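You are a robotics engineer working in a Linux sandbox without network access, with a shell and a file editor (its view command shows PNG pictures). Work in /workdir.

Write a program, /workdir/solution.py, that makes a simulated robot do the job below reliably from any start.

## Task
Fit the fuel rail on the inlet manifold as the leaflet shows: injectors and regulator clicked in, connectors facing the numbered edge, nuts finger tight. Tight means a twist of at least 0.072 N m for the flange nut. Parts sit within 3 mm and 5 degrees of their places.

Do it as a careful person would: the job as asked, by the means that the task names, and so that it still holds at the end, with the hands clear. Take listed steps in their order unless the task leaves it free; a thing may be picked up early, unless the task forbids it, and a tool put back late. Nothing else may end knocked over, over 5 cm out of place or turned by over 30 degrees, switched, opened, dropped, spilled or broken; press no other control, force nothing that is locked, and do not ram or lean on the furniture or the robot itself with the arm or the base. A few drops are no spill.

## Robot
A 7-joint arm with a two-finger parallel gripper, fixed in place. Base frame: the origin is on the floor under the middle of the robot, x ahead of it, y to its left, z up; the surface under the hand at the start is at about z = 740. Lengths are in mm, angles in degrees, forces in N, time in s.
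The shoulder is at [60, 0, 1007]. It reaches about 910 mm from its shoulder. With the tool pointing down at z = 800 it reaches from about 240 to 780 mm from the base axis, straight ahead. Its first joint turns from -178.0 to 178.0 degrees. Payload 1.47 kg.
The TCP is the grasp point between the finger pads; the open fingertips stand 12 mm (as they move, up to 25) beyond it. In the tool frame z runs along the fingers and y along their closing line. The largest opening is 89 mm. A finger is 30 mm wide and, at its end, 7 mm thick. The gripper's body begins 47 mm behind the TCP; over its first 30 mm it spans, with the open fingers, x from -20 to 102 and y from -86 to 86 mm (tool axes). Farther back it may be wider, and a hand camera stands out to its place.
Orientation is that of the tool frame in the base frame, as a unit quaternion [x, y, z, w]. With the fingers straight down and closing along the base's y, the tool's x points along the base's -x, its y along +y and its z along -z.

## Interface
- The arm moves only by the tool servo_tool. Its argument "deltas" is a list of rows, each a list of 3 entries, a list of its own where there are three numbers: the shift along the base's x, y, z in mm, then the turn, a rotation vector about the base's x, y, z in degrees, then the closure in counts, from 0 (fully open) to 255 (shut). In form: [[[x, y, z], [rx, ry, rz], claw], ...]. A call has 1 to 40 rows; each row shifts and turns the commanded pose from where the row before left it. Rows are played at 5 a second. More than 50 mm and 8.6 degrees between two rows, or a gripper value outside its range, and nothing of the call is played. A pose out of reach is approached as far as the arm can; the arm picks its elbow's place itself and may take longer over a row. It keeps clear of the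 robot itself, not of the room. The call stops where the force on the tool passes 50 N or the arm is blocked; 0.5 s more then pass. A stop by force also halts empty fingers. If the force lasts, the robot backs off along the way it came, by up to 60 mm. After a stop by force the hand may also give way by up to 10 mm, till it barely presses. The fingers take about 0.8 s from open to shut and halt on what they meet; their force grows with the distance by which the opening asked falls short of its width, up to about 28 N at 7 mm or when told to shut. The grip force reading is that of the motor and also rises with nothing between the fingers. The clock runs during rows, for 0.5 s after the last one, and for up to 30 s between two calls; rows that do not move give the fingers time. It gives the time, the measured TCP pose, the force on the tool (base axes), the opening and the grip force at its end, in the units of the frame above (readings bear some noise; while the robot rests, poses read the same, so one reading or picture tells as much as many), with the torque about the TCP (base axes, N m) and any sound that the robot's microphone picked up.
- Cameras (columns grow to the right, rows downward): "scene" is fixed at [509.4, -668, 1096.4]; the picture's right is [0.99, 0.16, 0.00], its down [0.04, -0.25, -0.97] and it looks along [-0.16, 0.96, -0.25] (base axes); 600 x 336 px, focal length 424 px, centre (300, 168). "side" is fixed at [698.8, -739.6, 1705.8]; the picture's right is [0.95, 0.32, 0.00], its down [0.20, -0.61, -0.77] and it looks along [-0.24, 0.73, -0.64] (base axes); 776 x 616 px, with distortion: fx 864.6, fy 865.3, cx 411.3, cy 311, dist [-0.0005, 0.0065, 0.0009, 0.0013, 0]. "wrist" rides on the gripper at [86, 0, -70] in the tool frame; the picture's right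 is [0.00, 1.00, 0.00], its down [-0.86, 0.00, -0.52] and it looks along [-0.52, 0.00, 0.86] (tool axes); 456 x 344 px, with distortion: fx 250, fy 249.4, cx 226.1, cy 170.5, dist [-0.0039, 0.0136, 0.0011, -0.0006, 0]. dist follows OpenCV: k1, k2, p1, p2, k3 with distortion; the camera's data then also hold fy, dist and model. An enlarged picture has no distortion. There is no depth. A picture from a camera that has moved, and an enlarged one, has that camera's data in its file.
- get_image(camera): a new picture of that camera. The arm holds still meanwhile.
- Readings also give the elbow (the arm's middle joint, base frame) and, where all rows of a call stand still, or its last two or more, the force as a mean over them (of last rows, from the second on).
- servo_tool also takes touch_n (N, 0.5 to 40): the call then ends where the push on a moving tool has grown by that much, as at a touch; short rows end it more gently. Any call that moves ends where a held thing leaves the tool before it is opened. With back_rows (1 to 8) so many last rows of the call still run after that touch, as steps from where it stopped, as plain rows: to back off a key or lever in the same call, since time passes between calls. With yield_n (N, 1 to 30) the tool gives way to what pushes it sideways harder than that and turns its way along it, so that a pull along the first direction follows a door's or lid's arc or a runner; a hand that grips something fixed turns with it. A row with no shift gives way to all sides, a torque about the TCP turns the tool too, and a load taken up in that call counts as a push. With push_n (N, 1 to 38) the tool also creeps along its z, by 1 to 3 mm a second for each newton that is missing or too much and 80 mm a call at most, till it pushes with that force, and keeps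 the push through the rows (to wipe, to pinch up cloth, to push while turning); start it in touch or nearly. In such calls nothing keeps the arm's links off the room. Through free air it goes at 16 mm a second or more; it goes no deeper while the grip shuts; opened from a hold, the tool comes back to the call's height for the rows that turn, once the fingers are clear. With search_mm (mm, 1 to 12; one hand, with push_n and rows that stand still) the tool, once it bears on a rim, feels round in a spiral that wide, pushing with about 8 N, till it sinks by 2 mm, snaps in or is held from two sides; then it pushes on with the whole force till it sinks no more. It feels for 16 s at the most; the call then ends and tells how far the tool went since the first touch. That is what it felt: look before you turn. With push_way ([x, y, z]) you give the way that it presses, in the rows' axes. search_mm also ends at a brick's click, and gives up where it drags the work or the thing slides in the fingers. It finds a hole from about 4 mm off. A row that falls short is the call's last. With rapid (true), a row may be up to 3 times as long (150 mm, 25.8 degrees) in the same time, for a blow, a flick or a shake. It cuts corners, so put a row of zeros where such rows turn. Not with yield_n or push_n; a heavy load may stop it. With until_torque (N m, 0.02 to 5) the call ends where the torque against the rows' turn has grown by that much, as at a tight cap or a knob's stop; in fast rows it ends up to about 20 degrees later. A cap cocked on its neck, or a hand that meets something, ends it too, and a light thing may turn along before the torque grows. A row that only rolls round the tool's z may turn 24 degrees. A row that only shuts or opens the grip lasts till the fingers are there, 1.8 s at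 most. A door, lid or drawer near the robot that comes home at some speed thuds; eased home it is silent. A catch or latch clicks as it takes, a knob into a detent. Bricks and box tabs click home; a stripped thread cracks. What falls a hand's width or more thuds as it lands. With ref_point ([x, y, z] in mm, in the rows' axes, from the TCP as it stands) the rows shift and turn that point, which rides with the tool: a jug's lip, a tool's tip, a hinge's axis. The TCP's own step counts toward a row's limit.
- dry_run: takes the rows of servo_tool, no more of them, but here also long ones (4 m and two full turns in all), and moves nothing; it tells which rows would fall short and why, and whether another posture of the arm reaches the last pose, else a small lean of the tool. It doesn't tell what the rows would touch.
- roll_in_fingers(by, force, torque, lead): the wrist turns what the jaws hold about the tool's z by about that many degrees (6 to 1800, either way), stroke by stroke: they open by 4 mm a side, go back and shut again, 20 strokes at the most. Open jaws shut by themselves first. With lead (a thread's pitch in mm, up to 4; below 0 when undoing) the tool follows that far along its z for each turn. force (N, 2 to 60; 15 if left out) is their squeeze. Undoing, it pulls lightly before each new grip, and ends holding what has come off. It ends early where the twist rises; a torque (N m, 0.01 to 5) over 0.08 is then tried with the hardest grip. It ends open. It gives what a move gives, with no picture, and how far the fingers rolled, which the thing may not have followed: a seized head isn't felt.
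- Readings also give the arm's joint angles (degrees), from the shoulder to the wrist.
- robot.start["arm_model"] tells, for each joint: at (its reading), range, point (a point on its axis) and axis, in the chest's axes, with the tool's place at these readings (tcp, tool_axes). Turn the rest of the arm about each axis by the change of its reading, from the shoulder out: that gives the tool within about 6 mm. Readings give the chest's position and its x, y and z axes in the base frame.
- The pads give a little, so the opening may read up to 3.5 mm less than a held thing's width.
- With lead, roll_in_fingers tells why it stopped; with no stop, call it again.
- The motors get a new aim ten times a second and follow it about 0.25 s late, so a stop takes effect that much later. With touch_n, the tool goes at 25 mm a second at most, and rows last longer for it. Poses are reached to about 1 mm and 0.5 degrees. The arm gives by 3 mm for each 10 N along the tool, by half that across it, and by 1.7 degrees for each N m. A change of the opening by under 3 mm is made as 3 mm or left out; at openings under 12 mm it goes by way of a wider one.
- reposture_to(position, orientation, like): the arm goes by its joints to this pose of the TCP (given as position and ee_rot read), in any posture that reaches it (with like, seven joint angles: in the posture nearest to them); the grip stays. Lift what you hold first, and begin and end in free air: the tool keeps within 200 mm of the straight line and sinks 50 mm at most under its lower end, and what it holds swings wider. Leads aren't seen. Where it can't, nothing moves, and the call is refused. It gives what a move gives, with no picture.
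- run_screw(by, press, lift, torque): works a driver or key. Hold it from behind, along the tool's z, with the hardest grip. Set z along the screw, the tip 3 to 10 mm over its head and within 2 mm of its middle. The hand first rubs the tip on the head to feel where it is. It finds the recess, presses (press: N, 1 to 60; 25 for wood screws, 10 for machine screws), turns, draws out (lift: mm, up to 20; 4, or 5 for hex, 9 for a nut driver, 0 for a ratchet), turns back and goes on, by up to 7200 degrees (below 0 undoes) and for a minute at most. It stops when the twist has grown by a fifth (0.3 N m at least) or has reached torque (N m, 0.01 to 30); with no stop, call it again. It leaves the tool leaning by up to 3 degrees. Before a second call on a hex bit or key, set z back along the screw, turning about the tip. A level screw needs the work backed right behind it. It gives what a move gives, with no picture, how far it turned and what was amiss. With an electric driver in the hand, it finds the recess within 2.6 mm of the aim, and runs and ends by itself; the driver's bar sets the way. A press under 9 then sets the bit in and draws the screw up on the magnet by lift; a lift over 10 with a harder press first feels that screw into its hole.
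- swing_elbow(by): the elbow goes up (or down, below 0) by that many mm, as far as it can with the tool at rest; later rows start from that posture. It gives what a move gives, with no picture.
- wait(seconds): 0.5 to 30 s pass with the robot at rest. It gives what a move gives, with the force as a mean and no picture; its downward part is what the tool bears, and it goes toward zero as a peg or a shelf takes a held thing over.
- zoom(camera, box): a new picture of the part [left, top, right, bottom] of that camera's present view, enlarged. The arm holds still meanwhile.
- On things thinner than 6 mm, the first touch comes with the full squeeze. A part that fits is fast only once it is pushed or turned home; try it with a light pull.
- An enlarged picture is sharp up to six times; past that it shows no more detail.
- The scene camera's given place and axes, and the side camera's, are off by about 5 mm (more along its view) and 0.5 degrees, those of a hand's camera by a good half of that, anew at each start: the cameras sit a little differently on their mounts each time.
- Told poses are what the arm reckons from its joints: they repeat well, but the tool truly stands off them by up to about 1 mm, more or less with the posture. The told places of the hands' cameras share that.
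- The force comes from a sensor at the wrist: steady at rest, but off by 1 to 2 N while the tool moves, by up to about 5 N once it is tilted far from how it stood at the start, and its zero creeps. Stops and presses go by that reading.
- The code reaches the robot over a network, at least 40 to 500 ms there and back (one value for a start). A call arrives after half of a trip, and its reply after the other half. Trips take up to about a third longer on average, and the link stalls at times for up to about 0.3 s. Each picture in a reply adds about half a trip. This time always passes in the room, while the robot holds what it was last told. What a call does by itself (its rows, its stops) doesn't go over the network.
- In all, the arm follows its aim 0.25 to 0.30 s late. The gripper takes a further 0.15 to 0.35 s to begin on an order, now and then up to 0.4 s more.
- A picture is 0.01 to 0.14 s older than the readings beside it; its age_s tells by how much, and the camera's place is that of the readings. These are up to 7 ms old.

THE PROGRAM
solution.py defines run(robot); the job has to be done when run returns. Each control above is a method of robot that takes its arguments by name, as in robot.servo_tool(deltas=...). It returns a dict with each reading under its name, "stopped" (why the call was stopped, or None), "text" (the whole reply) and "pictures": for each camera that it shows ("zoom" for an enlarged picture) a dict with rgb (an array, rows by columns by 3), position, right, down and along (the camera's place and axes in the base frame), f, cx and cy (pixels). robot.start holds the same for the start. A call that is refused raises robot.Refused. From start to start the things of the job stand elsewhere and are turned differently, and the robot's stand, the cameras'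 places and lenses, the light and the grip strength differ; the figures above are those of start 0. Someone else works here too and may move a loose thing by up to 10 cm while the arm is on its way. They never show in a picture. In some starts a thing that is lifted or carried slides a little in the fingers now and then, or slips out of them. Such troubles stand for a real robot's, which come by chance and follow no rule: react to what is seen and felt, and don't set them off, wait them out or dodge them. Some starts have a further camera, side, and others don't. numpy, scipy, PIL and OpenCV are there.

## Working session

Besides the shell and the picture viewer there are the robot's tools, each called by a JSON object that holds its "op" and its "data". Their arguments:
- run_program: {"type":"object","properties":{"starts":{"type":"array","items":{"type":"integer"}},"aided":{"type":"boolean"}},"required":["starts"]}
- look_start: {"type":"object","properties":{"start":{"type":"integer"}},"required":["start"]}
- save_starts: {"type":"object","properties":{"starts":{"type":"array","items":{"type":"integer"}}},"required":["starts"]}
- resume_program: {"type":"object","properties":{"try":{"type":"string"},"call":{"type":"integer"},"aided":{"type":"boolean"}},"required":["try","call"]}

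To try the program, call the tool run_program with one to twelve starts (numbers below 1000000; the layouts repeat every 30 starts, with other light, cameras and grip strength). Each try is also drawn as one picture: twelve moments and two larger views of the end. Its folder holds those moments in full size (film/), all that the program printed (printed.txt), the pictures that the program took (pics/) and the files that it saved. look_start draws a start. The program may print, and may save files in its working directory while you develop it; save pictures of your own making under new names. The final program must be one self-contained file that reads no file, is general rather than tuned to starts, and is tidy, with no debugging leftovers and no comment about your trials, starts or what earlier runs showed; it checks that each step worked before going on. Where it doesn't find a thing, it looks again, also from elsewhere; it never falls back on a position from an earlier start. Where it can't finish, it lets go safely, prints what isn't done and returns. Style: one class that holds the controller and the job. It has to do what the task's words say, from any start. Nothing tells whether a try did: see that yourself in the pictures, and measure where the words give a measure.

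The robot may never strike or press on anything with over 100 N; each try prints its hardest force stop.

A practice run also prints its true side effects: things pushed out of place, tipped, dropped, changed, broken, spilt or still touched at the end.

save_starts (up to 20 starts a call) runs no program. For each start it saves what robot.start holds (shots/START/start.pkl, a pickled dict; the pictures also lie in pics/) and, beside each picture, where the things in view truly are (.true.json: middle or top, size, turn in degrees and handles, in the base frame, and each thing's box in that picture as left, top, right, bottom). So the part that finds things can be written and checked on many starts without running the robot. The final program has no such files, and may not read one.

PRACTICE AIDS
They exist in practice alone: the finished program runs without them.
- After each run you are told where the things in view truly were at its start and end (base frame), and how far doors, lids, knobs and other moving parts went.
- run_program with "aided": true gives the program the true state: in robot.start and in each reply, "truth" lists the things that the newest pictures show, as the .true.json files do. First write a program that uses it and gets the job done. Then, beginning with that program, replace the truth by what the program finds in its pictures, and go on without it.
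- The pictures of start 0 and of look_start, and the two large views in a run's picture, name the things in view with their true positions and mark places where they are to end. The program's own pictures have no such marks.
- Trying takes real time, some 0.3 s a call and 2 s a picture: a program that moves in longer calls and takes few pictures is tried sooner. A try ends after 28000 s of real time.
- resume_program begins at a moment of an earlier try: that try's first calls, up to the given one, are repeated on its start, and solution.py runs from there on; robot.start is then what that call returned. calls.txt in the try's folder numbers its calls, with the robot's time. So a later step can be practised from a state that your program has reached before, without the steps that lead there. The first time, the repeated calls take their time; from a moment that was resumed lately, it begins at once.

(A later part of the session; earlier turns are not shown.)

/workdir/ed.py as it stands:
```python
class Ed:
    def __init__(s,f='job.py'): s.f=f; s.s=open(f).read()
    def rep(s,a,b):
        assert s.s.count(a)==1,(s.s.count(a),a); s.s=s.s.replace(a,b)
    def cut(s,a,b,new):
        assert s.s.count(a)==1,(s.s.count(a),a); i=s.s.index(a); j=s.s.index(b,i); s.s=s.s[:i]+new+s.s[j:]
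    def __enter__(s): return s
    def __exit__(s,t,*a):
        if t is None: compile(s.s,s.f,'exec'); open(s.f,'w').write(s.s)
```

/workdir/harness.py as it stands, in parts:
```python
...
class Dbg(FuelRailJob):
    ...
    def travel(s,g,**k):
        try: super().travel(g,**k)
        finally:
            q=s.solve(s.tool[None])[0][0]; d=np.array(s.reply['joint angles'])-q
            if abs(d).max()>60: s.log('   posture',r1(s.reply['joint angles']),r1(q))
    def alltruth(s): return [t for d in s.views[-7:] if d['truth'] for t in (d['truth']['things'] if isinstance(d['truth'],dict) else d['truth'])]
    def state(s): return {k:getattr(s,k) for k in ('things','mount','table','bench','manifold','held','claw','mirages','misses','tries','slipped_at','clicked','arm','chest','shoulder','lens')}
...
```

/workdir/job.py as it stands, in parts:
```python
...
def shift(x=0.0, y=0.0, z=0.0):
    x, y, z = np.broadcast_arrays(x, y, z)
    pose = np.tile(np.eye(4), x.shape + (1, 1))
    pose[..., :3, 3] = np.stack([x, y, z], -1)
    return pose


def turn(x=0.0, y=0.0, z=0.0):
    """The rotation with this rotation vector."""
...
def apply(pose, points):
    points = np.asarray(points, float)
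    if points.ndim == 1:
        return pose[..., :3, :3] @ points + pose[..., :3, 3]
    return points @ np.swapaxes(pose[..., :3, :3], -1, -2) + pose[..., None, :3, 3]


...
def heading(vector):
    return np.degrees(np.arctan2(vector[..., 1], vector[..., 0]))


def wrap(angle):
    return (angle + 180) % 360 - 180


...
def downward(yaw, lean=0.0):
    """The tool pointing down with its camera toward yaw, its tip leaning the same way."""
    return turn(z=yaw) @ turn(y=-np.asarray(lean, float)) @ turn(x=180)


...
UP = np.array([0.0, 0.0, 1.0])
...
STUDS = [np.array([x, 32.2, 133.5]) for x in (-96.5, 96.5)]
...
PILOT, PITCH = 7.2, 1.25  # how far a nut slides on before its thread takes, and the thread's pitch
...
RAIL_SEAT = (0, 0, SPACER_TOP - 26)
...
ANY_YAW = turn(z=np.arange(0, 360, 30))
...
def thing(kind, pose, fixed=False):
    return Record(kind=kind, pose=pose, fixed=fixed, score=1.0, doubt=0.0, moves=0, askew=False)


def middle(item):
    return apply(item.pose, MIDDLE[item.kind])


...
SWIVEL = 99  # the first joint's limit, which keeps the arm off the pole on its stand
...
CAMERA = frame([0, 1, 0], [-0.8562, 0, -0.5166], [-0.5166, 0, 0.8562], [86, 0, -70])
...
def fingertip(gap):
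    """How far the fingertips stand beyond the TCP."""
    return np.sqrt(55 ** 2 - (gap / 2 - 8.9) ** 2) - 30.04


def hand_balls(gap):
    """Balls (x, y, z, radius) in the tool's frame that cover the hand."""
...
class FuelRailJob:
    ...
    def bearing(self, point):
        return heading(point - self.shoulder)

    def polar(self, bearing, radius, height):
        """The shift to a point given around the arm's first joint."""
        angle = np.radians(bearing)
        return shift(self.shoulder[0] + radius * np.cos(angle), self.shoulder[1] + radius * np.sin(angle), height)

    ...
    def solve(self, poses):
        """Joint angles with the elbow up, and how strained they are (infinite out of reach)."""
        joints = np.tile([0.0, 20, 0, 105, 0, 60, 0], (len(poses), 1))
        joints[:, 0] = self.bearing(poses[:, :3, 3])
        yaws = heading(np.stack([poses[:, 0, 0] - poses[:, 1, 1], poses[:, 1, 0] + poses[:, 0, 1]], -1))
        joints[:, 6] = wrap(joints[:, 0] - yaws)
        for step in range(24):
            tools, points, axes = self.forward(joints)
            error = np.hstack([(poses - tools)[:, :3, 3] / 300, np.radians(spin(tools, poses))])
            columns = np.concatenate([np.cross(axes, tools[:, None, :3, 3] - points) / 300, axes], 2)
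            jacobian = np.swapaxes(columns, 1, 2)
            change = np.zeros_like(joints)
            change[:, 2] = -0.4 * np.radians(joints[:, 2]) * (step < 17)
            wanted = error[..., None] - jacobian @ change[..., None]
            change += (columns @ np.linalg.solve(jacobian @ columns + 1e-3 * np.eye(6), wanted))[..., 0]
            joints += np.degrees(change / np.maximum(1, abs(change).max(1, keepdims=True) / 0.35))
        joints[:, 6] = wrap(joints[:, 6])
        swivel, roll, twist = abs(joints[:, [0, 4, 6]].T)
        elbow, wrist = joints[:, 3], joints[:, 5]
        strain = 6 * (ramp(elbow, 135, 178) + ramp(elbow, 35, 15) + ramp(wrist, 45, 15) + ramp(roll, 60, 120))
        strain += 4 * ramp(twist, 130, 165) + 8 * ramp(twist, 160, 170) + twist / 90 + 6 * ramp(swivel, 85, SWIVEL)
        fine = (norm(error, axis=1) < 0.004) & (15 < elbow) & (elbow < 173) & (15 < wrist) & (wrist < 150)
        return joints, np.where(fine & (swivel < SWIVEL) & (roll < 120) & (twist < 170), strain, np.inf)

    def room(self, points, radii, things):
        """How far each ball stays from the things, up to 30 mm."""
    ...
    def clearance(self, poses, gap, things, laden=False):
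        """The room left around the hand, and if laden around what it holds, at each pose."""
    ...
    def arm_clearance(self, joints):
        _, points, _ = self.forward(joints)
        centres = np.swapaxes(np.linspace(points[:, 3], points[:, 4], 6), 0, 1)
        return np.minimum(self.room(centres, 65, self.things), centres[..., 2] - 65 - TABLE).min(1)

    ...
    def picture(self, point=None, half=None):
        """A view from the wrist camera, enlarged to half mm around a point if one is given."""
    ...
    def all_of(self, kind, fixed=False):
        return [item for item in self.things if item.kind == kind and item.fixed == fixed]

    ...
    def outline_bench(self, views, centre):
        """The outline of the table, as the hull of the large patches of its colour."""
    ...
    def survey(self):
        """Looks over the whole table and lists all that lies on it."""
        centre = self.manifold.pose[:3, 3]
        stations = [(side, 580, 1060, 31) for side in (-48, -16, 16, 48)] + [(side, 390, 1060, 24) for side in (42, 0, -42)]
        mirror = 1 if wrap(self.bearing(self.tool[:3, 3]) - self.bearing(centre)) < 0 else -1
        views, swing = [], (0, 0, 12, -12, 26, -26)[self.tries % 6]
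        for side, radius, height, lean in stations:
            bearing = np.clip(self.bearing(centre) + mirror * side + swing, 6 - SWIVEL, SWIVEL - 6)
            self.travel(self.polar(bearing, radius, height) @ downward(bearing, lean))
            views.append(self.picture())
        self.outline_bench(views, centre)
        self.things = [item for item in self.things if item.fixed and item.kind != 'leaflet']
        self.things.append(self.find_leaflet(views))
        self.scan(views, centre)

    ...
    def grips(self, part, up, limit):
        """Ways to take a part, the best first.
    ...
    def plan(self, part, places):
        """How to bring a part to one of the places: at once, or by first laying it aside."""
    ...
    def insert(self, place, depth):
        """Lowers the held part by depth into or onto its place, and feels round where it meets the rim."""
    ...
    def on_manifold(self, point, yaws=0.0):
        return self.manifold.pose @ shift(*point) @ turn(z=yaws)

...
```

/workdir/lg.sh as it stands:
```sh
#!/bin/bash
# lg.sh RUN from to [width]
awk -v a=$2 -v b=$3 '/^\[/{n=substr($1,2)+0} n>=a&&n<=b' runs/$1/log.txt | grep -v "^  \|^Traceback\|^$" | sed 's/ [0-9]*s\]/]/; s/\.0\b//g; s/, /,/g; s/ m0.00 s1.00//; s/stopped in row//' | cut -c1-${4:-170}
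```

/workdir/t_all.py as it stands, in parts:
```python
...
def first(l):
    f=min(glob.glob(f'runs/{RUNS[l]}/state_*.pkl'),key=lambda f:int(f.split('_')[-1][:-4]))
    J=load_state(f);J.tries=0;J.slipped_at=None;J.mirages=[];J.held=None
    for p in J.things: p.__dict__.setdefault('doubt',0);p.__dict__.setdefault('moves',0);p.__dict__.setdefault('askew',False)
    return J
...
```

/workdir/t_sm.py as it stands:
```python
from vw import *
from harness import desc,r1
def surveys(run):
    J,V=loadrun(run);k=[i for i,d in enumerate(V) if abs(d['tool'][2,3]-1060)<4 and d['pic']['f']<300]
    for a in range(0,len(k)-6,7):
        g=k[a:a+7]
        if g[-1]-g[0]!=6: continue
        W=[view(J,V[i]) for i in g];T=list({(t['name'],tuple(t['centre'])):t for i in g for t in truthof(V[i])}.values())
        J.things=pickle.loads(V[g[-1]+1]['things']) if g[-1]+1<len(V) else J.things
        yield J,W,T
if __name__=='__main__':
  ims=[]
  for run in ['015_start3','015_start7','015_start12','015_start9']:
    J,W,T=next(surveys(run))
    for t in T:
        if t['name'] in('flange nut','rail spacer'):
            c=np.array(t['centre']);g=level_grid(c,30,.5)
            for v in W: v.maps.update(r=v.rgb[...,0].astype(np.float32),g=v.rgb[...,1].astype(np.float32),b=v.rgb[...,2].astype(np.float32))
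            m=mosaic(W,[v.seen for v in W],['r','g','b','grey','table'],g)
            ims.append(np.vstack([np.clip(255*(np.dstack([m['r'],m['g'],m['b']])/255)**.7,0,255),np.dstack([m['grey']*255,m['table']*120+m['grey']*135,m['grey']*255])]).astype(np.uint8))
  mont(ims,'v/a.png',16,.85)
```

View /workdir/v/a.png

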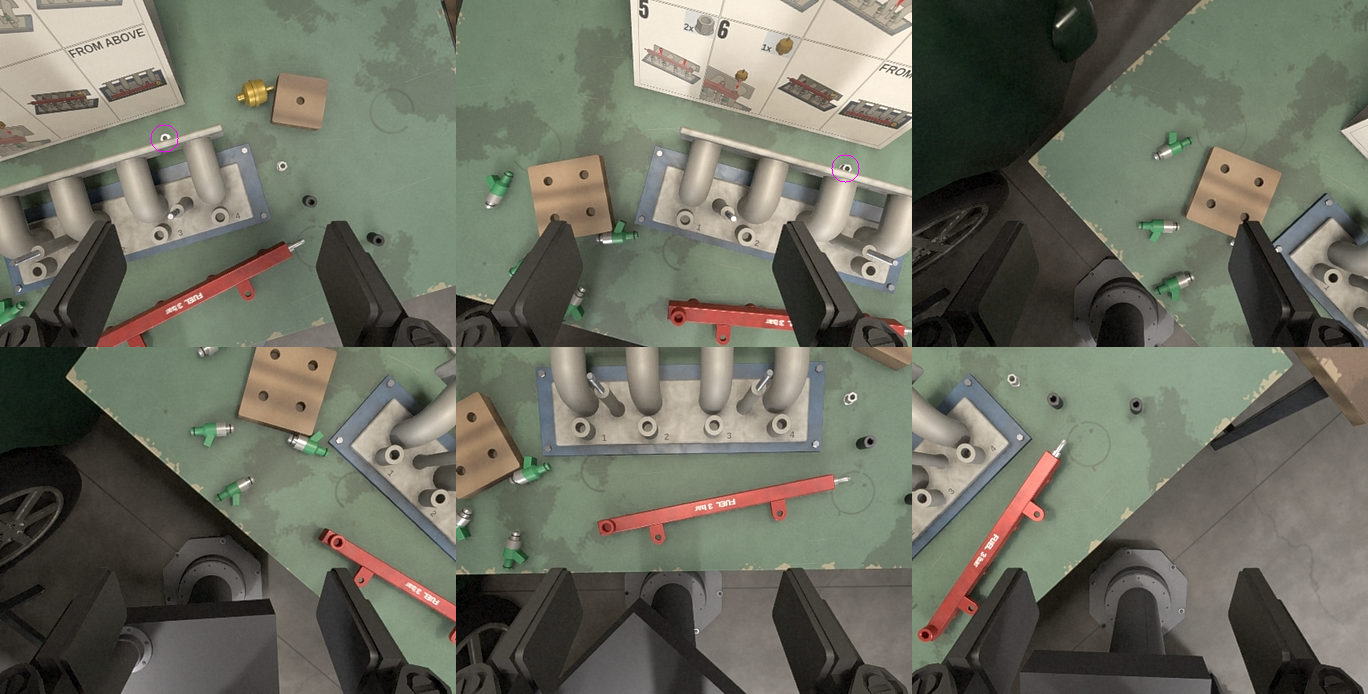

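```bash
cd /workdir && cat t_pl.py | head -30; cat > t_h2.py <<'E'
from t_all import *
import time
J=first(19)
J.things=[t for t in J.things if t.fixed or 'block' in t.kind or t.kind=='regulator']
print([(t.kind,apply(inv(J.manifold.pose),t.pose[:3,3]).round().tolist(),round(heading((inv(J.manifold.pose)@t.pose)[:3,0]))) for t in J.things])
J.things.append(thing('rail',J.on_manifold(RAIL_SEAT),fixed=True))
for dy in (0,-5,-10,-15,5,10):
    nut=thing('nut',shift(606,406,740)@shift(*(J.manifold.pose[:3,1]*dy)));J.things.append(nut)
    t=time.time()
    g=J.grips(nut,UP,61)
    places=shift(*apply(J.manifold.pose,STUDS[1])-PILOT*UP)@ANY_YAW
    p=J.plan(nut,places)
    print(dy,apply(inv(J.manifold.pose),middle(nut)).round(),len(g),[ (round(x.cost),(inv(J.manifold.pose)@x.tool)[:3,[0,2]].T.round(2).tolist(),x.gap) for x in g[:2]],p and (round(p.cost),p.aside),round(time.time()-t,1))
    J.things.pop()
E
python3 t_h2.py
```

```text
from t_sm import *
def block_places(J,kind):
    b,=J.all_of(kind+' block');depth=12.6 if kind=='injector' else 10.5
    P=np.concatenate([shift(*h-depth*UP)@turn(z=np.arange(0,360,15)) for h in apply(b.pose,HOLES)])
    return P[np.isfinite(J.rate(P@shift(z=47)@downward(90),35,J.things,most=100))] if kind=='injector' else P
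def places(J,kind):
    if kind=='injector': return block_places(J,kind)
    if kind=='regulator': return J.on_manifold(SOCKET+[0,0,88-10.5],np.arange(0,360,15))
    if kind=='rail': return J.on_manifold([0,0,88])[None]
    return J.on_manifold([*STUDS[0][:2],POST_TOP+(40 if kind=='nut' else 0)],np.arange(0,360,30))
def show(p): return 'NONE' if p is None else f"{'A' if p.aside else ''}{p.cost:.0f}(w{p.grip.width:.0f} t{np.degrees(np.arccos(-p.grip.tool[2,2])):.0f})"
def report(J,kinds=('injector','spacer','rail','nut','regulator')):
    o=[]
    for kind in kinds:
        for p in J.all_of(kind):
            p.__dict__.setdefault('doubt',0);p.__dict__.setdefault('moves',0);p.__dict__.setdefault('askew',False)
            if p.doubt>20: continue
            t0=time.time();P=places(J,kind);pl=J.plan(p,P);s=f"{kind[:3]} r{norm((middle(p)-J.shoulder)[:2]):.0f} {show(pl)}"
            if pl and pl.aside:
                old=p.pose;p.pose=pl.place;p.moves=1;s+='>'+show(J.plan(p,P));p.pose=old
            o.append(s+(f' {time.time()-t0:.0f}s' if time.time()-t0>3 else ''))
    return o
def load_state(f):
    J=FuelRailJob.__new__(FuelRailJob);J.misses=[];J.__dict__.update(pickle.load(open(f,'rb')));return J
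if __name__=='__main__':
    for run in sys.argv[1:]:
        f=min(glob.glob(f'runs/{run}/state_*.pkl'),key=lambda f:int(f.split('_')[-1][:-4]))
        print(run,'; '.join(report(load_state(f))),flush=True)
[('manifold', [0.0, 0.0, 0.0], 0), ('leaflet', [-71.0, 189.0, 0.0], 1), ('injector block', [-329.0, -20.0, 0.0], 115), ('regulator block', [318.0, 140.0, 0.0], 65), ('regulator', [222.0, 170.0, 23.0], 161)]
0 [ 91. 144.   5.] 0 [] None 0.7
-5 [ 91. 139.   5.] 0 [] None 0.6
-10 [ 91. 134.   5.] 0 [] None 0.7
-15 [ 91. 129.   5.] 0 [] None 0.7
5 [ 91. 149.   5.] 0 [] None 0.6
10 [ 91. 154.   5.] 6 [(31, [[0.26, -0.97, -0.0], [-0.0, 0.0, -1.0]], 27.8), (31, [[0.26, -0.97, -0.0], [-0.0, 0.0, -1.0]], 27.8)] (64, True) 0.8
```

```bash
cd /workdir && sed -i "s/^J.things.append(thing('rail'.*//; s/for dy in (0,-5,-10,-15,5,10)/for dy in (0,2,-2,-4,-6,-8,5,10)/" t_h2.py && python3 t_h2.py
```

```text
[('manifold', [0.0, 0.0, 0.0], 0), ('leaflet', [-71.0, 189.0, 0.0], 1), ('injector block', [-329.0, -20.0, 0.0], 115), ('regulator block', [318.0, 140.0, 0.0], 65), ('regulator', [222.0, 170.0, 23.0], 161)]
0 [ 91. 144.   5.] 0 [] None 0.7
2 [ 91. 146.   5.] 0 [] None 0.7
-2 [ 91. 142.   5.] 0 [] None 0.6
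-4 [ 91. 140.   5.] 0 [] None 0.6
-6 [ 91. 138.   5.] 0 [] None 0.6
-8 [ 91. 136.   5.] 0 [] None 0.8
5 [ 91. 149.   5.] 0 [] None 0.6
10 [ 91. 154.   5.] 6 [(31, [[0.26, -0.97, -0.0], [-0.0, 0.0, -1.0]], 27.8), (31, [[0.26, -0.97, -0.0], [-0.0, 0.0, -1.0]], 27.8)] (64, True) 0.9
```

```bash
cd /workdir && cat > t_h3.py <<'E'
from t_all import *
J=first(19)
J.things=[t for t in J.things if t.fixed or 'block' in t.kind or t.kind=='regulator']
M=J.manifold.pose
for yaw in (-90,-75,-105,90):
  for lean in (0,4,7,10,15):
    for across in (0,6,12):
        sg=1 if yaw<0 else -1
        T=M@shift(91,144,7)@downward(yaw)@turn(y=lean*sg)@shift(-across*sg,0,3.5-fingertip(13.8))
        gap=21
        balls=hand_balls(gap);r=J.room(apply(T,balls[:,:3]),balls[:,3],J.things);i=r.argmin()
        q,s=J.solve(T[None])
        print(yaw,lean,across,(inv(M)@T)[:3,3].round(),(inv(M)@T)[:3,2].round(2),'room',r.min().round(1),balls[i].round(),'q',q[0].round(),s[0].round(1), J.arm_clearance(q).round())
E
python3 t_h3.py | head -32
```

```text
-90 0 0 [ 91. 144.  28.] [-0. -0. -1.] room -9.0 [ 12. -38. -59.  14.] q [ 37.  56.   0.  66.   0.  58. 172.] inf [30.]
-90 0 6 [ 91. 150.  28.] [-0. -0. -1.] room -3.0 [ 12. -19. -59.  14.] q [ 37.  57.   0.  63.   0.  60. 172.] inf [30.]
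-90 0 12 [ 91. 156.  28.] [-0. -0. -1.] room 1.9 [  0. -22. -92.  33.] q [ 37.  59.   0.  60.   0.  61. 172.] inf [30.]
-90 4 0 [ 91. 145.  28.] [-0.   -0.07 -1.  ] room -3.4 [ 12.   0. -59.  14.] q [ 37.  61.  -0.  55.  -1.  68. 172.] inf [30.]
-90 4 6 [ 91. 151.  28.] [-0.   -0.07 -1.  ] room 2.6 [ 12.   0. -59.  14.] q [ 37.  63.  -0.  51.  -1.  69. 172.] inf [30.]
-90 4 12 [ 91. 157.  28.] [-0.   -0.07 -1.  ] room 8.2 [  0. -22. -92.  33.] q [ 37.  66.  -0.  47.  -1.  71. 172.] inf [30.]
-90 7 0 [ 91. 147.  28.] [-0.   -0.12 -0.99] room 0.9 [ 12. -38. -59.  14.] q [ 37.  67.  -0.  45.  -1.  76. 172.] inf [30.]
-90 7 6 [ 91. 153.  28.] [-0.   -0.12 -0.99] room 6.8 [ 12. -38. -59.  14.] q [ 37.  70.  -0.  38.  -1.  79. 172.] inf [30.]
-90 7 12 [ 91. 159.  27.] [-0.   -0.12 -0.99] room 12.8 [ 12.  19. -59.  14.] q [ 37.  79.  -0.  23.  -1.  85. 172.] inf [30.]
-90 10 0 [ 91. 148.  28.] [-0.   -0.17 -0.98] room 5.1 [ 12. -38. -59.  14.] q [ 37.  79.  -0.  22.  -1.  89. 172.] inf [30.]
-90 10 6 [ 91. 154.  27.] [-0.   -0.17 -0.98] room 11.1 [ 12. -19. -59.  14.] q [ 37.  76.  -0.  28.  -1.  86. 172.] inf [30.]
-90 10 12 [ 91. 160.  26.] [-0.   -0.17 -0.98] room 13.6 [-45.   7. -91.  15.] q [ 37.  76.  -0.  28.  -1.  86. 172.] inf [30.]
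-90 15 0 [ 91. 150.  28.] [-0.   -0.26 -0.97] room 7.0 [12. 14.  5.  4.] q [ 38.  77.  -1.  25.  -1.  92. 172.] inf [30.]
-90 15 6 [ 91. 155.  26.] [-0.   -0.26 -0.97] room 8.6 [-45.   7. -91.  15.] q [ 38.  77.  -1.  25.  -1.  91. 172.] inf [30.]
-90 15 12 [ 91. 161.  25.] [-0.   -0.26 -0.97] room 2.8 [-45.   7. -91.  15.] q [ 38.  78.  -1.  25.  -1.  91. 172.] inf [30.]
-75 0 0 [ 91. 144.  28.] [-0. -0. -1.] room -18.4 [ 12.  38. -59.  14.] q [ 37.  56.   0.  66.   0.  58. 157.] 4.8 [30.]
-75 0 6 [ 89. 150.  28.] [-0. -0. -1.] room -12.6 [ 12.  38. -59.  14.] q [ 37.  57.   0.  63.   0.  60. 157.] 4.8 [30.]
-75 0 12 [ 88. 156.  28.] [-0. -0. -1.] room -6.8 [ 12.  38. -59.  14.] q [ 37.  59.   0.  60.   0.  61. 157.] 4.8 [30.]
-75 4 0 [ 91. 145.  28.] [ 0.02 -0.07 -1.  ] room -13.0 [ 12.  38. -59.  14.] q [ 37.  61.  -0.  56.  -2.  67. 158.] 4.9 [30.]
-75 4 6 [ 89. 151.  28.] [ 0.02 -0.07 -1.  ] room -7.2 [ 12.  38. -59.  14.] q [ 37.  63.  -0.  53.  -2.  68. 158.] 5.0 [30.]
-75 4 12 [ 88. 157.  28.] [ 0.02 -0.07 -1.  ] room -1.4 [ 12.  38. -59.  14.] q [ 38.  65.  -0.  48.  -2.  70. 158.] 5.0 [30.]
-75 7 0 [ 90. 147.  28.] [ 0.03 -0.12 -0.99] room -8.9 [ 12.  38. -59.  14.] q [ 38.  66.  -0.  47.  -3.  74. 159.] 5.0 [30.]
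-75 7 6 [ 89. 152.  28.] [ 0.03 -0.12 -0.99] room -3.1 [ 12.  38. -59.  14.] q [ 38.  69.  -0.  41.  -3.  77. 159.] 5.0 [30.]
-75 7 12 [ 87. 158.  27.] [ 0.03 -0.12 -0.99] room 2.6 [ 12.  38. -59.  14.] q [ 38.  73.  -0.  33.  -3.  80. 159.] 5.5 [30.]
-75 10 0 [ 90. 148.  28.] [ 0.04 -0.17 -0.98] room -4.8 [ 12.  38. -59.  14.] q [ 38.  76.  -0.  27.  -4.  86. 159.] 7.6 [30.]
-75 10 6 [ 89. 153.  27.] [ 0.04 -0.17 -0.98] room 0.9 [ 12.  38. -59.  14.] q [ 38.  76.  -1.  28.  -3.  85. 159.] inf [30.]
-75 10 12 [ 87. 159.  26.] [ 0.04 -0.17 -0.98] room 6.7 [ 12.  38. -59.  14.] q [ 39.  77.  -1.  26.  -2.  86. 159.] inf [30.]
-75 15 0 [ 90. 149.  28.] [ 0.07 -0.25 -0.97] room 2.1 [ 12.  38. -59.  14.] q [ 40.  77.  -3.  25.  -2.  91. 159.] inf [30.]
-75 15 6 [ 88. 155.  26.] [ 0.07 -0.25 -0.97] room 7.7 [ 12.  38. -59.  14.] q [ 40.  78.  -4.  25.  -2.  91. 159.] inf [30.]
-75 15 12 [ 87. 161.  25.] [ 0.07 -0.25 -0.97] room 3.6 [-45.  -7. -91.  15.] q [ 40.  78.  -4.  25.  -2.  90. 159.] inf [30.]
-105 0 0 [ 91. 144.  28.] [-0.  0. -1.] room -18.4 [ 12. -38. -59.  14.] q [  37.   56.    0.   66.    0.   58. -173.] inf [30.]
-105 0 6 [ 93. 150.  28.] [-0.  0. -1.] room -12.6 [ 12. -38. -59.  14.] q [  37.   57.    0.   63.    0.   60. -173.] inf [30.]
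```

```bash
cd /workdir && cat > e1.py <<'E'
from ed import Ed
with Ed() as e:
    e.rep("(twist < 170)","(twist < 174)")
    e.rep("""        stations = [(side, 580, 1060, 31) for side in (-48, -16, 16, 48)] + [(side, 390, 1060, 24) for side in (42, 0, -42)]
""","""        behind = norm((apply(self.manifold.pose, (0, 165, 0)) - self.shoulder)[:2])
        stations = [(-48, 580, 31), (-16, 580, 31), (0, behind, 40), (16, 580, 31), (48, 580, 31),
                    (42, 390, 24), (0, 390, 24), (-42, 390, 24)]
""")
    e.rep("for side, radius, height, lean in stations:","for side, radius, lean in stations:")
    e.rep("self.travel(self.polar(bearing, radius, height) @ downward(bearing, lean))","self.travel(self.polar(bearing, radius, 1060) @ downward(bearing, lean))")
E
python3 e1.py; sed -i 's/s.views\[-7:\]/s.views[-8:]/' harness.py; python3 t_h2.py; cat > t_h4.py <<'E'
from t_all import *
for l in range(30):
    J=first(l);M=J.manifold.pose
    r=norm((apply(M,(0,165,0))-J.shoulder)[:2]);b=J.bearing(M[:3,3])
    T=J.polar(b,r,1060)@downward(b,40)
    q,s=J.solve(T[None])
    lf,=J.all_of('leaflet',True)
    print(l,round(r),apply(inv(M),(T@CAMERA)[:3,3]).round(),q[0].round(),s.round(1),J.clearance(T[None],88,J.things).round(),'leaf',(inv(M)@lf.pose)[:2,3].round(),round(heading((inv(M)@lf.pose)[:3,0])))
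E
python3 t_h4.py
```

```text
[('manifold', [0.0, 0.0, 0.0], 0), ('leaflet', [-71.0, 189.0, 0.0], 1), ('injector block', [-329.0, -20.0, 0.0], 115), ('regulator block', [318.0, 140.0, 0.0], 65), ('regulator', [222.0, 170.0, 23.0], 161)]
0 [ 91. 144.   5.] 6 [(42, [[0.0, -1.0, -0.0], [-0.0, 0.0, -1.0]], 27.8), (43, [[0.0, -1.0, -0.0], [-0.0, 0.0, -1.0]], 27.8)] (70, True) 0.9
2 [ 91. 146.   5.] 12 [(33, [[0.0, -1.0, -0.0], [-0.0, 0.0, -1.0]], 27.8), (33, [[0.0, -1.0, -0.0], [-0.0, 0.0, -1.0]], 27.8)] (65, True) 0.8
-2 [ 91. 142.   5.] 2 [(52, [[0.0, -1.0, -0.0], [-0.0, 0.0, -1.0]], 27.8), (57, [[0.0, -1.0, -0.0], [-0.0, 0.0, -1.0]], 20.8)] (75, True) 0.9
-4 [ 91. 140.   5.] 0 [] None 0.6
-6 [ 91. 138.   5.] 0 [] None 0.5
-8 [ 91. 136.   5.] 0 [] None 0.6
5 [ 91. 149.   5.] 14 [(26, [[0.0, -1.0, -0.0], [-0.0, 0.0, -1.0]], 27.8), (27, [[0.0, -1.0, -0.0], [-0.0, 0.0, -1.0]], 27.8)] (62, True) 0.8
10 [ 91. 154.   5.] 32 [(22, [[0.0, -1.0, -0.0], [-0.0, 0.0, -1.0]], 27.8), (24, [[0.0, -1.0, -0.0], [-0.0, 0.0, -1.0]], 27.8)] (52, False) 0.9
0 644 [  2. 186. 429.] [ 44.   7.   0. 111.  -0.  22.  -0.] [4.6] [30.] leaf [ 27. 138.] 4
1 644 [  3. 186. 429.] [ 44.   7.   0. 111.  -0.  22.   0.] [4.6] [30.] leaf [ 59. 231.] 1
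2 696 [ 20. 184. 429.] [39. 17. -0. 98. -0. 25.  0.] [3.9] [30.] leaf [-82. 194.] 5
3 644 [-56. 171. 429.] [ 18.   7.   0. 111.   0.  22.  -0.] [4.6] [30.] leaf [ -2. 164.] 0
4 627 [-20. 184. 429.] [  6.   4.   0. 115.   0.  21.  -0.] [4.7] [30.] leaf [-151.  194.] -4
5 644 [-55. 171. 429.] [ 18.   7.  -0. 111.  -0.  22.   0.] [4.6] [30.] leaf [-131.  164.] 6
6 693 [  2. 186. 429.] [44. 16.  0. 98.  0. 25. -0.] [3.9] [30.] leaf [ 60. 223.] -8
7 629 [ 20. 184. 429.] [ -6.   4.  -0. 114.  -0.  22.   0.] [4.7] [30.] leaf [-92. 211.] -4
8 705 [ 65. 165. 429.] [-21.  19.  -0.  95.   0.  26.  -0.] [3.8] [30.] leaf [-83. 225.] -7
9 694 [-15. 185. 429.] [50. 17.  0. 98. -0. 25.  0.] [3.9] [30.] leaf [ 68. 219.] -3
10 595 [ 61. 168. 429.] [-20.  -2.   0. 122.  -0.  20.   0.] [4.9] [30.] leaf [-104.  199.] 5
11 712 [ 51. 173. 429.] [28. 20.  0. 93. -0. 27. -0.] [3.7] [30.] leaf [ 81. 225.] -6
12 578 [ 22. 184. 429.] [ -7.  -5.  -0. 125.  -0.  20.   0.] [5.] [30.] leaf [ 14. 215.] 9
13 654 [ 40. 178. 429.] [ 32.   9.   0. 109.   0.  23.   0.] [4.5] [30.] leaf [ 12. 241.] -4
14 646 [ 22. 184. 429.] [ 38.   7.   0. 110.   0.  22.   0.] [4.5] [30.] leaf [ 84. 211.] -12
15 596 [ 61. 168. 429.] [-20.  -2.  -0. 121.  -0.  20.   0.] [4.9] [30.] leaf [ 59. 202.] 16
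16 595 [ 61. 168. 429.] [-20.  -2.   0. 122.  -0.  20.  -0.] [4.9] [30.] leaf [-54. 215.] 0
17 585 [ 43. 177. 429.] [-14.  -4.  -0. 124.  -0.  20.   0.] [4.9] [30.] leaf [-40. 208.] -12
18 628 [ 20. 184. 429.] [ -6.   4.   0. 115.   0.  21.   0.] [4.7] [30.] leaf [110. 216.] 12
19 694 [  3. 186. 429.] [44. 17.  0. 98. -0. 25.  0.] [3.9] [30.] leaf [-71. 189.] 1
20 702 [ 36. 180. 429.] [33. 18. -0. 96. -0. 26.  0.] [3.8] [30.] leaf [ 73. 166.] -5
21 678 [ 18. 184. 429.] [ -6.  13.   0. 103.  -0.  24.   0.] [4.2] [30.] leaf [-164.  185.] -19
22 728 [ 16. 185. 429.] [-5. 23.  0. 88.  0. 28. -0.] [3.3] [30.] leaf [-117.  222.] 4
23 643 [  3. 186. 429.] [ 44.   7.   0. 111.  -0.  22.   0.] [4.6] [30.] leaf [-44. 185.] 10
24 718 [-96. 127. 429.] [37. 21. -0. 92. -0. 27.  0.] [3.6] [30.] leaf [-45. 185.] 7
25 610 [ 76. 156. 429.] [-26.   1.  -0. 118.   0.  21.  -0.] [4.8] [30.] leaf [-80. 216.] 1
26 697 [ 20. 184. 429.] [39. 17. -0. 97. -0. 26. -0.] [3.9] [30.] leaf [  1. 190.] -10
27 578 [ 22. 184. 429.] [ -7.  -5.   0. 125.  -0.  20.   0.] [5.] [30.] leaf [-82. 197.] -12
28 644 [  3. 186. 429.] [ 44.   7.   0. 111.   0.  22.  -0.] [4.6] [30.] leaf [-91. 178.] -1
29 653 [ 40. 178. 429.] [ 32.   9.   0. 109.   0.  23.  -0.] [4.5] [30.] leaf [ 63. 132.] 3
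```

```bash
cd /workdir && cat > e1.py <<'E'
from ed import Ed
with Ed() as e:
    e.rep("behind = norm((apply(self.manifold.pose, (0, 165, 0)) - self.shoulder)[:2])","behind = min(norm((apply(self.manifold.pose, (0, 160, 0)) - self.shoulder)[:2]), 690)")
    e.rep("(0, behind, 40)","(0, behind, 31)")
E
python3 e1.py; sed -i 's/r=norm((apply(M,(0,165,0))-J.shoulder)\[:2\])/r=min(690,norm((apply(M,(0,160,0))-J.shoulder)[:2]))/; s/downward(b,40)/downward(b,31)/' t_h4.py; python3 t_h4.py | sed -n '1p;9p;13p;20p;23p;25p'; cat dev_full.py; cp dev_full.py solution.py
```

```text
0 639 [  3. 198. 424.] [ 44.   9.  -0. 102.   0.  37.  -0.] [1.6] [30.] leaf [ 27. 138.] 4
8 690 [ 65. 166. 424.] [-21.  20.  -0.  88.  -0.  41.  -0.] [0.8] [30.] leaf [-83. 225.] -7
12 573 [ 23. 195. 424.] [ -7.  -3.  -0. 117.  -0.  35.   0.] [2.1] [30.] leaf [ 14. 215.] 9
19 689 [  3. 198. 424.] [44. 20.  0. 89.  0. 41.  0.] [0.8] [30.] leaf [-71. 189.] 1
22 690 [ 14. 163. 424.] [-5. 20.  0. 88.  0. 41. -0.] [0.8] [30.] leaf [-117.  222.] 4
24 690 [-90. 118. 424.] [37. 20.  0. 88. -0. 41.  0.] [0.8] [30.] leaf [-45. 185.] 7
import sys; sys.path.insert(0,'/workdir')
from harness import *
def run(robot):
    J=make(robot); guard(J,J.run)
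```

```bash
cd /workdir && cat > e1.py <<'E'
from ed import Ed
with Ed() as e:
    e.cut("        centre = self.manifold.pose[:3, 3]\n        behind","        self.outline_bench(views, centre)","""        centre, back = apply(self.manifold.pose, [(0, 0, 0), (0, 160, 0)])
        ahead = self.bearing(centre)
        side = 1 if wrap(self.bearing(self.tool[:3, 3]) - ahead) < 0 else -1
        stations = [(ahead + side * angle, 580, 31) for angle in (-48, -16, 16, 48)]
        stations.insert(2, (self.bearing(back), min(norm((back - self.shoulder)[:2]), 690), 31))
        stations += [(ahead + side * angle, 390, 24) for angle in (42, 0, -42)]
        views, swing = [], (0, 0, 12, -12, 26, -26)[self.tries % 6]
        for bearing, radius, lean in stations:
            bearing = np.clip(bearing + swing, 6 - SWIVEL, SWIVEL - 6)
            self.travel(self.polar(bearing, radius, 1060) @ downward(bearing, lean))
            views.append(self.picture())
""")
E
python3 e1.py; grep -n "def survey" -A20 job.py
```

```text
1065:    def survey(self):
1066-        """Looks over the whole table and lists all that lies on it."""
1067-        centre, back = apply(self.manifold.pose, [(0, 0, 0), (0, 160, 0)])
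1068-        ahead = self.bearing(centre)
1069-        side = 1 if wrap(self.bearing(self.tool[:3, 3]) - ahead) < 0 else -1
1070-        stations = [(ahead + side * angle, 580, 31) for angle in (-48, -16, 16, 48)]
1071-        stations.insert(2, (self.bearing(back), min(norm((back - self.shoulder)[:2]), 690), 31))
1072-        stations += [(ahead + side * angle, 390, 24) for angle in (42, 0, -42)]
1073-        views, swing = [], (0, 0, 12, -12, 26, -26)[self.tries % 6]
1074-        for bearing, radius, lean in stations:
1075-            bearing = np.clip(bearing + swing, 6 - SWIVEL, SWIVEL - 6)
1076-            self.travel(self.polar(bearing, radius, 1060) @ downward(bearing, lean))
1077-            views.append(self.picture())
1078-        self.outline_bench(views, centre)
1079-        self.things = [item for item in self.things if item.fixed and item.kind != 'leaflet']
1080-        self.things.append(self.find_leaflet(views))
1081-        self.scan(views, centre)
1082-
1083-    def sight_tabs(self, rail, attitude):
1084-        """Measures an upright rail by the holes in its tabs, and tells whether both were found."""
1085-        if rail.pose[2, 2] < 0.98:
```

{"op": "run_program", "data": {"starts": [109,111,49,108], "aided": true}}

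```text
start 109: the program ran to its end; ended at 2389 s after 1166 calls; force stops 0; side effects: none; picture: runs/034_start109/film.png
truly, at the start (base frame, mm): fuel rail middle [396.0, 230.0, 762.0], turned 145.0 degrees; rail spacer middle [625.0, 23.0, 750.0], turned 154.0 degrees; rail spacer middle [628.0, 148.0, 750.0], turned -146.0 degrees; fuel injector middle [77.0, 523.0, 750.0], turned -90.0 degrees; fuel injector middle [91.0, 665.0, 750.0], turned 118.0 degrees; fuel injector middle [109.0, 430.0, 750.0], turned -65.0 degrees; fuel injector middle [228.0, 503.0, 750.0], turned 65.0 degrees; pressure regulator middle [739.0, 311.0, 761.0], turned -44.0 degrees; flange nut middle [658.0, 214.0, 745.0], turned -103.0 degrees; flange nut middle [606.0, 406.0, 745.0], turned -69.0 degrees; injector block middle [193.0, 587.0, 751.0], turned -19.0 degrees; fuel rail leaflet middle [589.0, 621.0, 873.0], turned -44.0 degrees
truly, at the end (base frame, mm): fuel rail middle [440.0, 390.0, 850.0], turned -45.0 degrees; rail spacer middle [530.0, 322.0, 843.0], turned -175.0 degrees; rail spacer middle [394.0, 458.0, 843.0], turned -114.0 degrees; fuel injector middle [467.0, 329.0, 806.0], turned -46.0 degrees; fuel injector middle [400.0, 397.0, 806.0], turned -44.0 degrees; fuel injector middle [332.0, 465.0, 806.0], turned -45.0 degrees; fuel injector middle [535.0, 261.0, 806.0], turned -45.0 degrees; pressure regulator middle [739.0, 311.0, 761.0], turned -44.0 degrees; flange nut middle [394.0, 459.0, 864.0], turned -102.0 degrees; injector block middle [194.0, 586.0, 751.0], turned -21.0 degrees
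411 no nut can be taken.; 461 no nut can be taken.; 516 no nut can be taken.; 578 no nut can be taken.; 634 no place to look from.; 705 no nut can be taken.; 784 no nut can be taken.; 861 no nut can be taken.; 936 no nut can be taken.; 1015 no nut can be taken.; 1089 no nut can be taken.; 1161 no nut can be taken.; 1166 Not fitted: nut 2, regulator.; real 1498 calls 1166 pics 362 cpu 403

start 111: the program ran to its end; ended at 1502 s after 512 calls; force stops 0; side effects: none; picture: runs/034_start111/film.png
truly, at the start (base frame, mm): fuel rail middle [513.0, -15.0, 762.0], turned -91.0 degrees; rail spacer middle [423.0, -88.0, 750.0], turned 3.0 degrees; rail spacer middle [725.0, -240.0, 750.0], turned 158.0 degrees; fuel injector middle [360.0, 99.0, 750.0], turned -121.0 degrees; fuel injector middle [519.0, 398.0, 750.0], turned 11.0 degrees; fuel injector middle [550.0, 320.0, 750.0], turned -10.0 degrees; fuel injector middle [566.0, 269.0, 750.0], turned -50.0 degrees; pressure regulator middle [402.0, -456.0, 761.0], turned -35.0 degrees; flange nut middle [585.0, -487.0, 745.0], turned -156.0 degrees; flange nut middle [573.0, -297.0, 745.0], turned 57.0 degrees
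truly, at the end (base frame, mm): fuel rail middle [587.0, -36.0, 850.0], turned -90.0 degrees; rail spacer middle [602.0, 45.0, 843.0], turned 34.0 degrees; rail spacer middle [603.0, -146.0, 843.0], turned 173.0 degrees; fuel injector middle [563.0, -2.0, 806.0], turned -89.0 degrees; fuel injector middle [563.0, 94.0, 806.0], turned -89.0 degrees; fuel injector middle [563.0, -98.0, 806.0], turned -89.0 degrees; fuel injector middle [563.0, -194.0, 806.0], turned -89.0 degrees; pressure regulator middle [571.0, -218.0, 892.0], turned -131.0 degrees; flange nut middle [603.0, 46.0, 864.0], turned -99.0 degrees; flange nut middle [603.0, -146.0, 864.0], turned 91.0 degrees; regulator block middle [650.0, -380.0, 751.0], turned -90.0 degrees
446 regulator slipped.; 512 All parts are fitted.; real 852 calls 512 pics 112 cpu 89

start 49: the program ran to its end; ended at 2732 s after 1175 calls; force stops 0; side effects: none; picture: runs/034_start49/film.png
truly, at the start (base frame, mm): fuel rail middle [396.0, 230.0, 762.0], turned 145.0 degrees; rail spacer middle [625.0, 23.0, 750.0], turned 154.0 degrees; rail spacer middle [628.0, 148.0, 750.0], turned -146.0 degrees; fuel injector middle [77.0, 523.0, 750.0], turned -90.0 degrees; fuel injector middle [91.0, 666.0, 750.0], turned 118.0 degrees; fuel injector middle [109.0, 430.0, 750.0], turned -65.0 degrees; fuel injector middle [228.0, 503.0, 750.0], turned 65.0 degrees; pressure regulator middle [739.0, 311.0, 761.0], turned -44.0 degrees; flange nut middle [658.0, 214.0, 745.0], turned -103.0 degrees; flange nut middle [606.0, 406.0, 745.0], turned -69.0 degrees; fuel rail leaflet middle [589.0, 621.0, 873.0], turned -44.0 degrees; injector block middle [192.0, 587.0, 751.0], turned -19.0 degrees
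truly, at the end (base frame, mm): fuel rail middle [440.0, 389.0, 850.0], turned -45.0 degrees; rail spacer middle [530.0, 323.0, 843.0], turned -173.0 degrees; rail spacer middle [393.0, 459.0, 843.0], turned -115.0 degrees; fuel injector middle [467.0, 329.0, 806.0], turned -46.0 degrees; fuel injector middle [400.0, 397.0, 806.0], turned -45.0 degrees; fuel injector middle [332.0, 465.0, 806.0], turned -45.0 degrees; fuel injector middle [535.0, 261.0, 806.0], turned -45.0 degrees; pressure regulator middle [739.0, 311.0, 761.0], turned -44.0 degrees; flange nut middle [394.0, 459.0, 864.0], turned -121.0 degrees; flange nut middle [606.0, 406.0, 745.0], turned -69.0 degrees; fuel rail leaflet middle [589.0, 621.0, 873.0], turned -44.0 degrees
50 injector passed by its place.; 466 no nut can be taken.; 521 no nut can be taken.; 576 no nut can be taken.; 636 no nut can be taken.; 701 no nut can be taken.; 772 no nut can be taken.; 844 no nut can be taken.; 918 no nut can be taken.; 991 no nut can be taken.; 1061 no nut can be taken.; 1134 no nut can be taken.; 1170 no place to look from.; 1175 Not fitted: nut 2, regulator.; real 1626 calls 1175 pics 368 cpu 448

start 108: the program ran to its end; ended at 2114 s after 821 calls; force stops 0; side effects: none; picture: runs/034_start108/film.png
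truly, at the start (base frame, mm): fuel rail middle [391.0, -36.0, 762.0], turned -90.0 degrees; rail spacer middle [480.0, -511.0, 750.0], turned 172.0 degrees; rail spacer middle [652.0, -284.0, 750.0], turned 11.0 degrees; fuel injector middle [554.0, 190.0, 752.0], turned 84.0 degrees; fuel injector middle [315.0, 128.0, 750.0], turned 133.0 degrees; fuel injector middle [465.0, 183.0, 750.0], turned -34.0 degrees; fuel injector middle [507.0, 413.0, 750.0], turned -12.0 degrees; pressure regulator middle [433.0, -326.0, 761.0], turned 31.0 degrees; flange nut middle [460.0, -107.0, 745.0], turned -38.0 degrees; flange nut middle [362.0, -389.0, 745.0], turned -103.0 degrees; injector block middle [500.0, 290.0, 751.0], turned -90.0 degrees
truly, at the end (base frame, mm): fuel rail middle [537.0, -36.0, 850.0], turned -90.0 degrees; rail spacer middle [552.0, 46.0, 843.0], turned -129.0 degrees; rail spacer middle [552.0, -146.0, 843.0], turned 41.0 degrees; fuel injector middle [513.0, -98.0, 806.0], turned -90.0 degrees; fuel injector middle [513.0, 94.0, 806.0], turned -90.0 degrees; fuel injector middle [513.0, -2.0, 806.0], turned -89.0 degrees; fuel injector middle [513.0, -194.0, 806.0], turned -90.0 degrees; pressure regulator middle [522.0, -218.0, 892.0], turned 73.0 degrees; flange nut middle [553.0, -146.0, 864.0], turned 37.0 degrees; flange nut middle [553.0, 46.0, 864.0], turned -72.0 degrees; regulator block middle [600.0, -380.0, 751.0], turned -90.0 degrees
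77 injector did not go into its place.; 135 injector did not go into its place.; 180 injector slipped.; 256 injector passed by its place.; 287 holes of injector block are not in sight.; 453 injector did not go into its place.; 821 All parts are fitted.; real 1261 calls 821 pics 178 cpu 236
```

```bash
cd /workdir; ./lg.sh 034_start109 0 32 200; ./lg.sh 034_start109 285 520 200 | grep -v "!"; echo; ./lg.sh 034_start49 0 70 200
```

```text
[3] find_manifold manifold@[476.6,399.2,806.8] ax[-0,0,1] yaw-44.7 m0.55 s0.71
[15] calibrate ([-2.2,-0.3,0.7],[-0.21,-0.29,0.34],[439.4,367.8,740],-45.1)
[286] spacer_on True
[286] >> fit_spacer [96.5,32.2,133.5]
[291] spacer_on False
[293] find_ring [-0,0.1,0]
[298] examine True spacer@[625.5,22.5,750] ax[0,0,1] yaw0 T[-0.5,0.5,0] y154 t0
[298] choose cost 3.8 aside False
[303] take spacer gap 18.1 w 19 cost 2.4 z [0,0,-1] err [-0.5,-0.4,0.5]
[313] spacer_on True
[313] >> fit_rail
[318] examine True rail@[406.3,241.5,761.8] ax[0,0,1] yaw145.3 m0.76 s0.85 T[-1.2,1.7,0.2] y145 t0
[318] choose cost 6.1 aside False
[323] take rail gap 23.2 w 22 cost 5.1 z [0,-0,-1] err [1.4,-0.5,0.3]
[340] rail_on [[0.7,-0,-1.6],[0.3,-0.5,-1.4]]
[340] >> fit_nut [-96.5,32.2,133.5]
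[345] nut_on None
[347] find_ring [0.1,-0.5,0]
[354] examine True nut@[658.9,213.1,745] ax[0,0,1] yaw0 T[-0.9,0.9,0] y-103 t0
[354] choose cost 8.3 aside False
[359] take nut gap 14.9 w 13.8 cost 6.7 z [0,0,-1] err [-0.1,0.4,0.5]
[369] nut_on [0.7,0.1,8.6]
[380] run_down True
[387] nut_on [0.7,-0.1,0.9]
[387] >> fit_nut [96.5,32.2,133.5]
[393] nut_on None
[395] find_ring [-0.4,0.1,0]
[400] examine True nut@[606.8,405.1,745] ax[0,0,1] yaw0 T[-0.8,0.9,0] y-69 t0
[406] examine False spacer@[353.9,580.8,750] ax[0,0,1] yaw0 T[40.1,-122.8,93] y-114 t0
[411] examine False nut@[178.4,945.3,745] ax[0,0,1] yaw0 T[215.6,-486.3,119] y-102 t0
[411] Trying again: no nut can be taken.
[432] survey inj1 reg1 reg1 nut1 spa275(30) spa129(31) spa551(34)
[432] >> fit_nut [96.5,32.2,133.5]
[438] nut_on None
[440] find_ring [-0,0,0]
[445] examine True nut@[606.9,404.9,745] ax[0,0,1] yaw0 T[-0.9,1.1,0] y-69 t0
[451] examine False spacer@[289.4,187.8,750] ax[0,0,1] yaw0 T[240.6,134.2,93] y-175 t0
[456] examine False spacer@[652.4,280.8,750] ax[0,0,1] yaw0 T[-122.4,41.2,93] y-175 t0
[461] examine False spacer@[685.4,-206.7,750] ax[0,0,1] yaw0 T[-155.4,528.7,93] y-175 t0
[461] Trying again: no nut can be taken.
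[483] survey inj1 reg1 reg2 nut2(4) spa128(21) spa269(29) spa268(30) spa67(32)
[483] >> fit_nut [96.5,32.2,133.5]
[488] nut_on None
[490] find_ring [-0.1,0.2,0]
[495] examine True nut@[607,404.9,745] ax[0,0,1] yaw0 T[-1,1.1,0] y-69 t0
[500] examine False spacer@[572.9,201.3,750] ax[0,0,1] yaw0 T[-42.9,120.7,93] y-175 t0
[506] examine False spacer@[188.9,283.8,750] ax[0,0,1] yaw0 T[205.1,174.2,93] y-114 t0
[511] examine False spacer@[245.9,234.3,750] ax[0,0,1] yaw0 T[148.1,223.7,93] y-114 t0
[516] examine False spacer@[460.4,454.8,750] ax[0,0,1] yaw0 T[-66.4,3.2,93] y-114 t0
[516] Trying again: no nut can be taken.

[3] find_manifold manifold@[469.9,402.2,806.8] ax[-0,0,1] yaw-45 m0.69 s0.89
[15] calibrate ([2,1.4,-0.5],[0.05,-0.06,0.11],[439.1,368.1,740],-45.1)
[32] survey inj0 reg0 rai1 reg2 inj1 inj0 inj1 inj1 spa0 spa2 nut2 nut2 spa340(27) spa410(34)
[32] >> fit_injector [-144.8,0,45]
[34] find_ring [0.2,-0.8,0]
[42] examine True injector@[106.2,436.9,750.5] ax[-0.91,-0.41,0] yaw-65.5 m0.68 s0.91 T[-0.4,0,0.2] y-65 t90
[42] choose cost 27.8 aside False
[47] take injector gap 37.7 w 37.4 cost 20.6 z [0.46,0.21,-0.87] err [0.6,-0,0.1]
[50] Trying again: the injector passed by its place.
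[57] put_down [0.1,0.8,-0.6]
```

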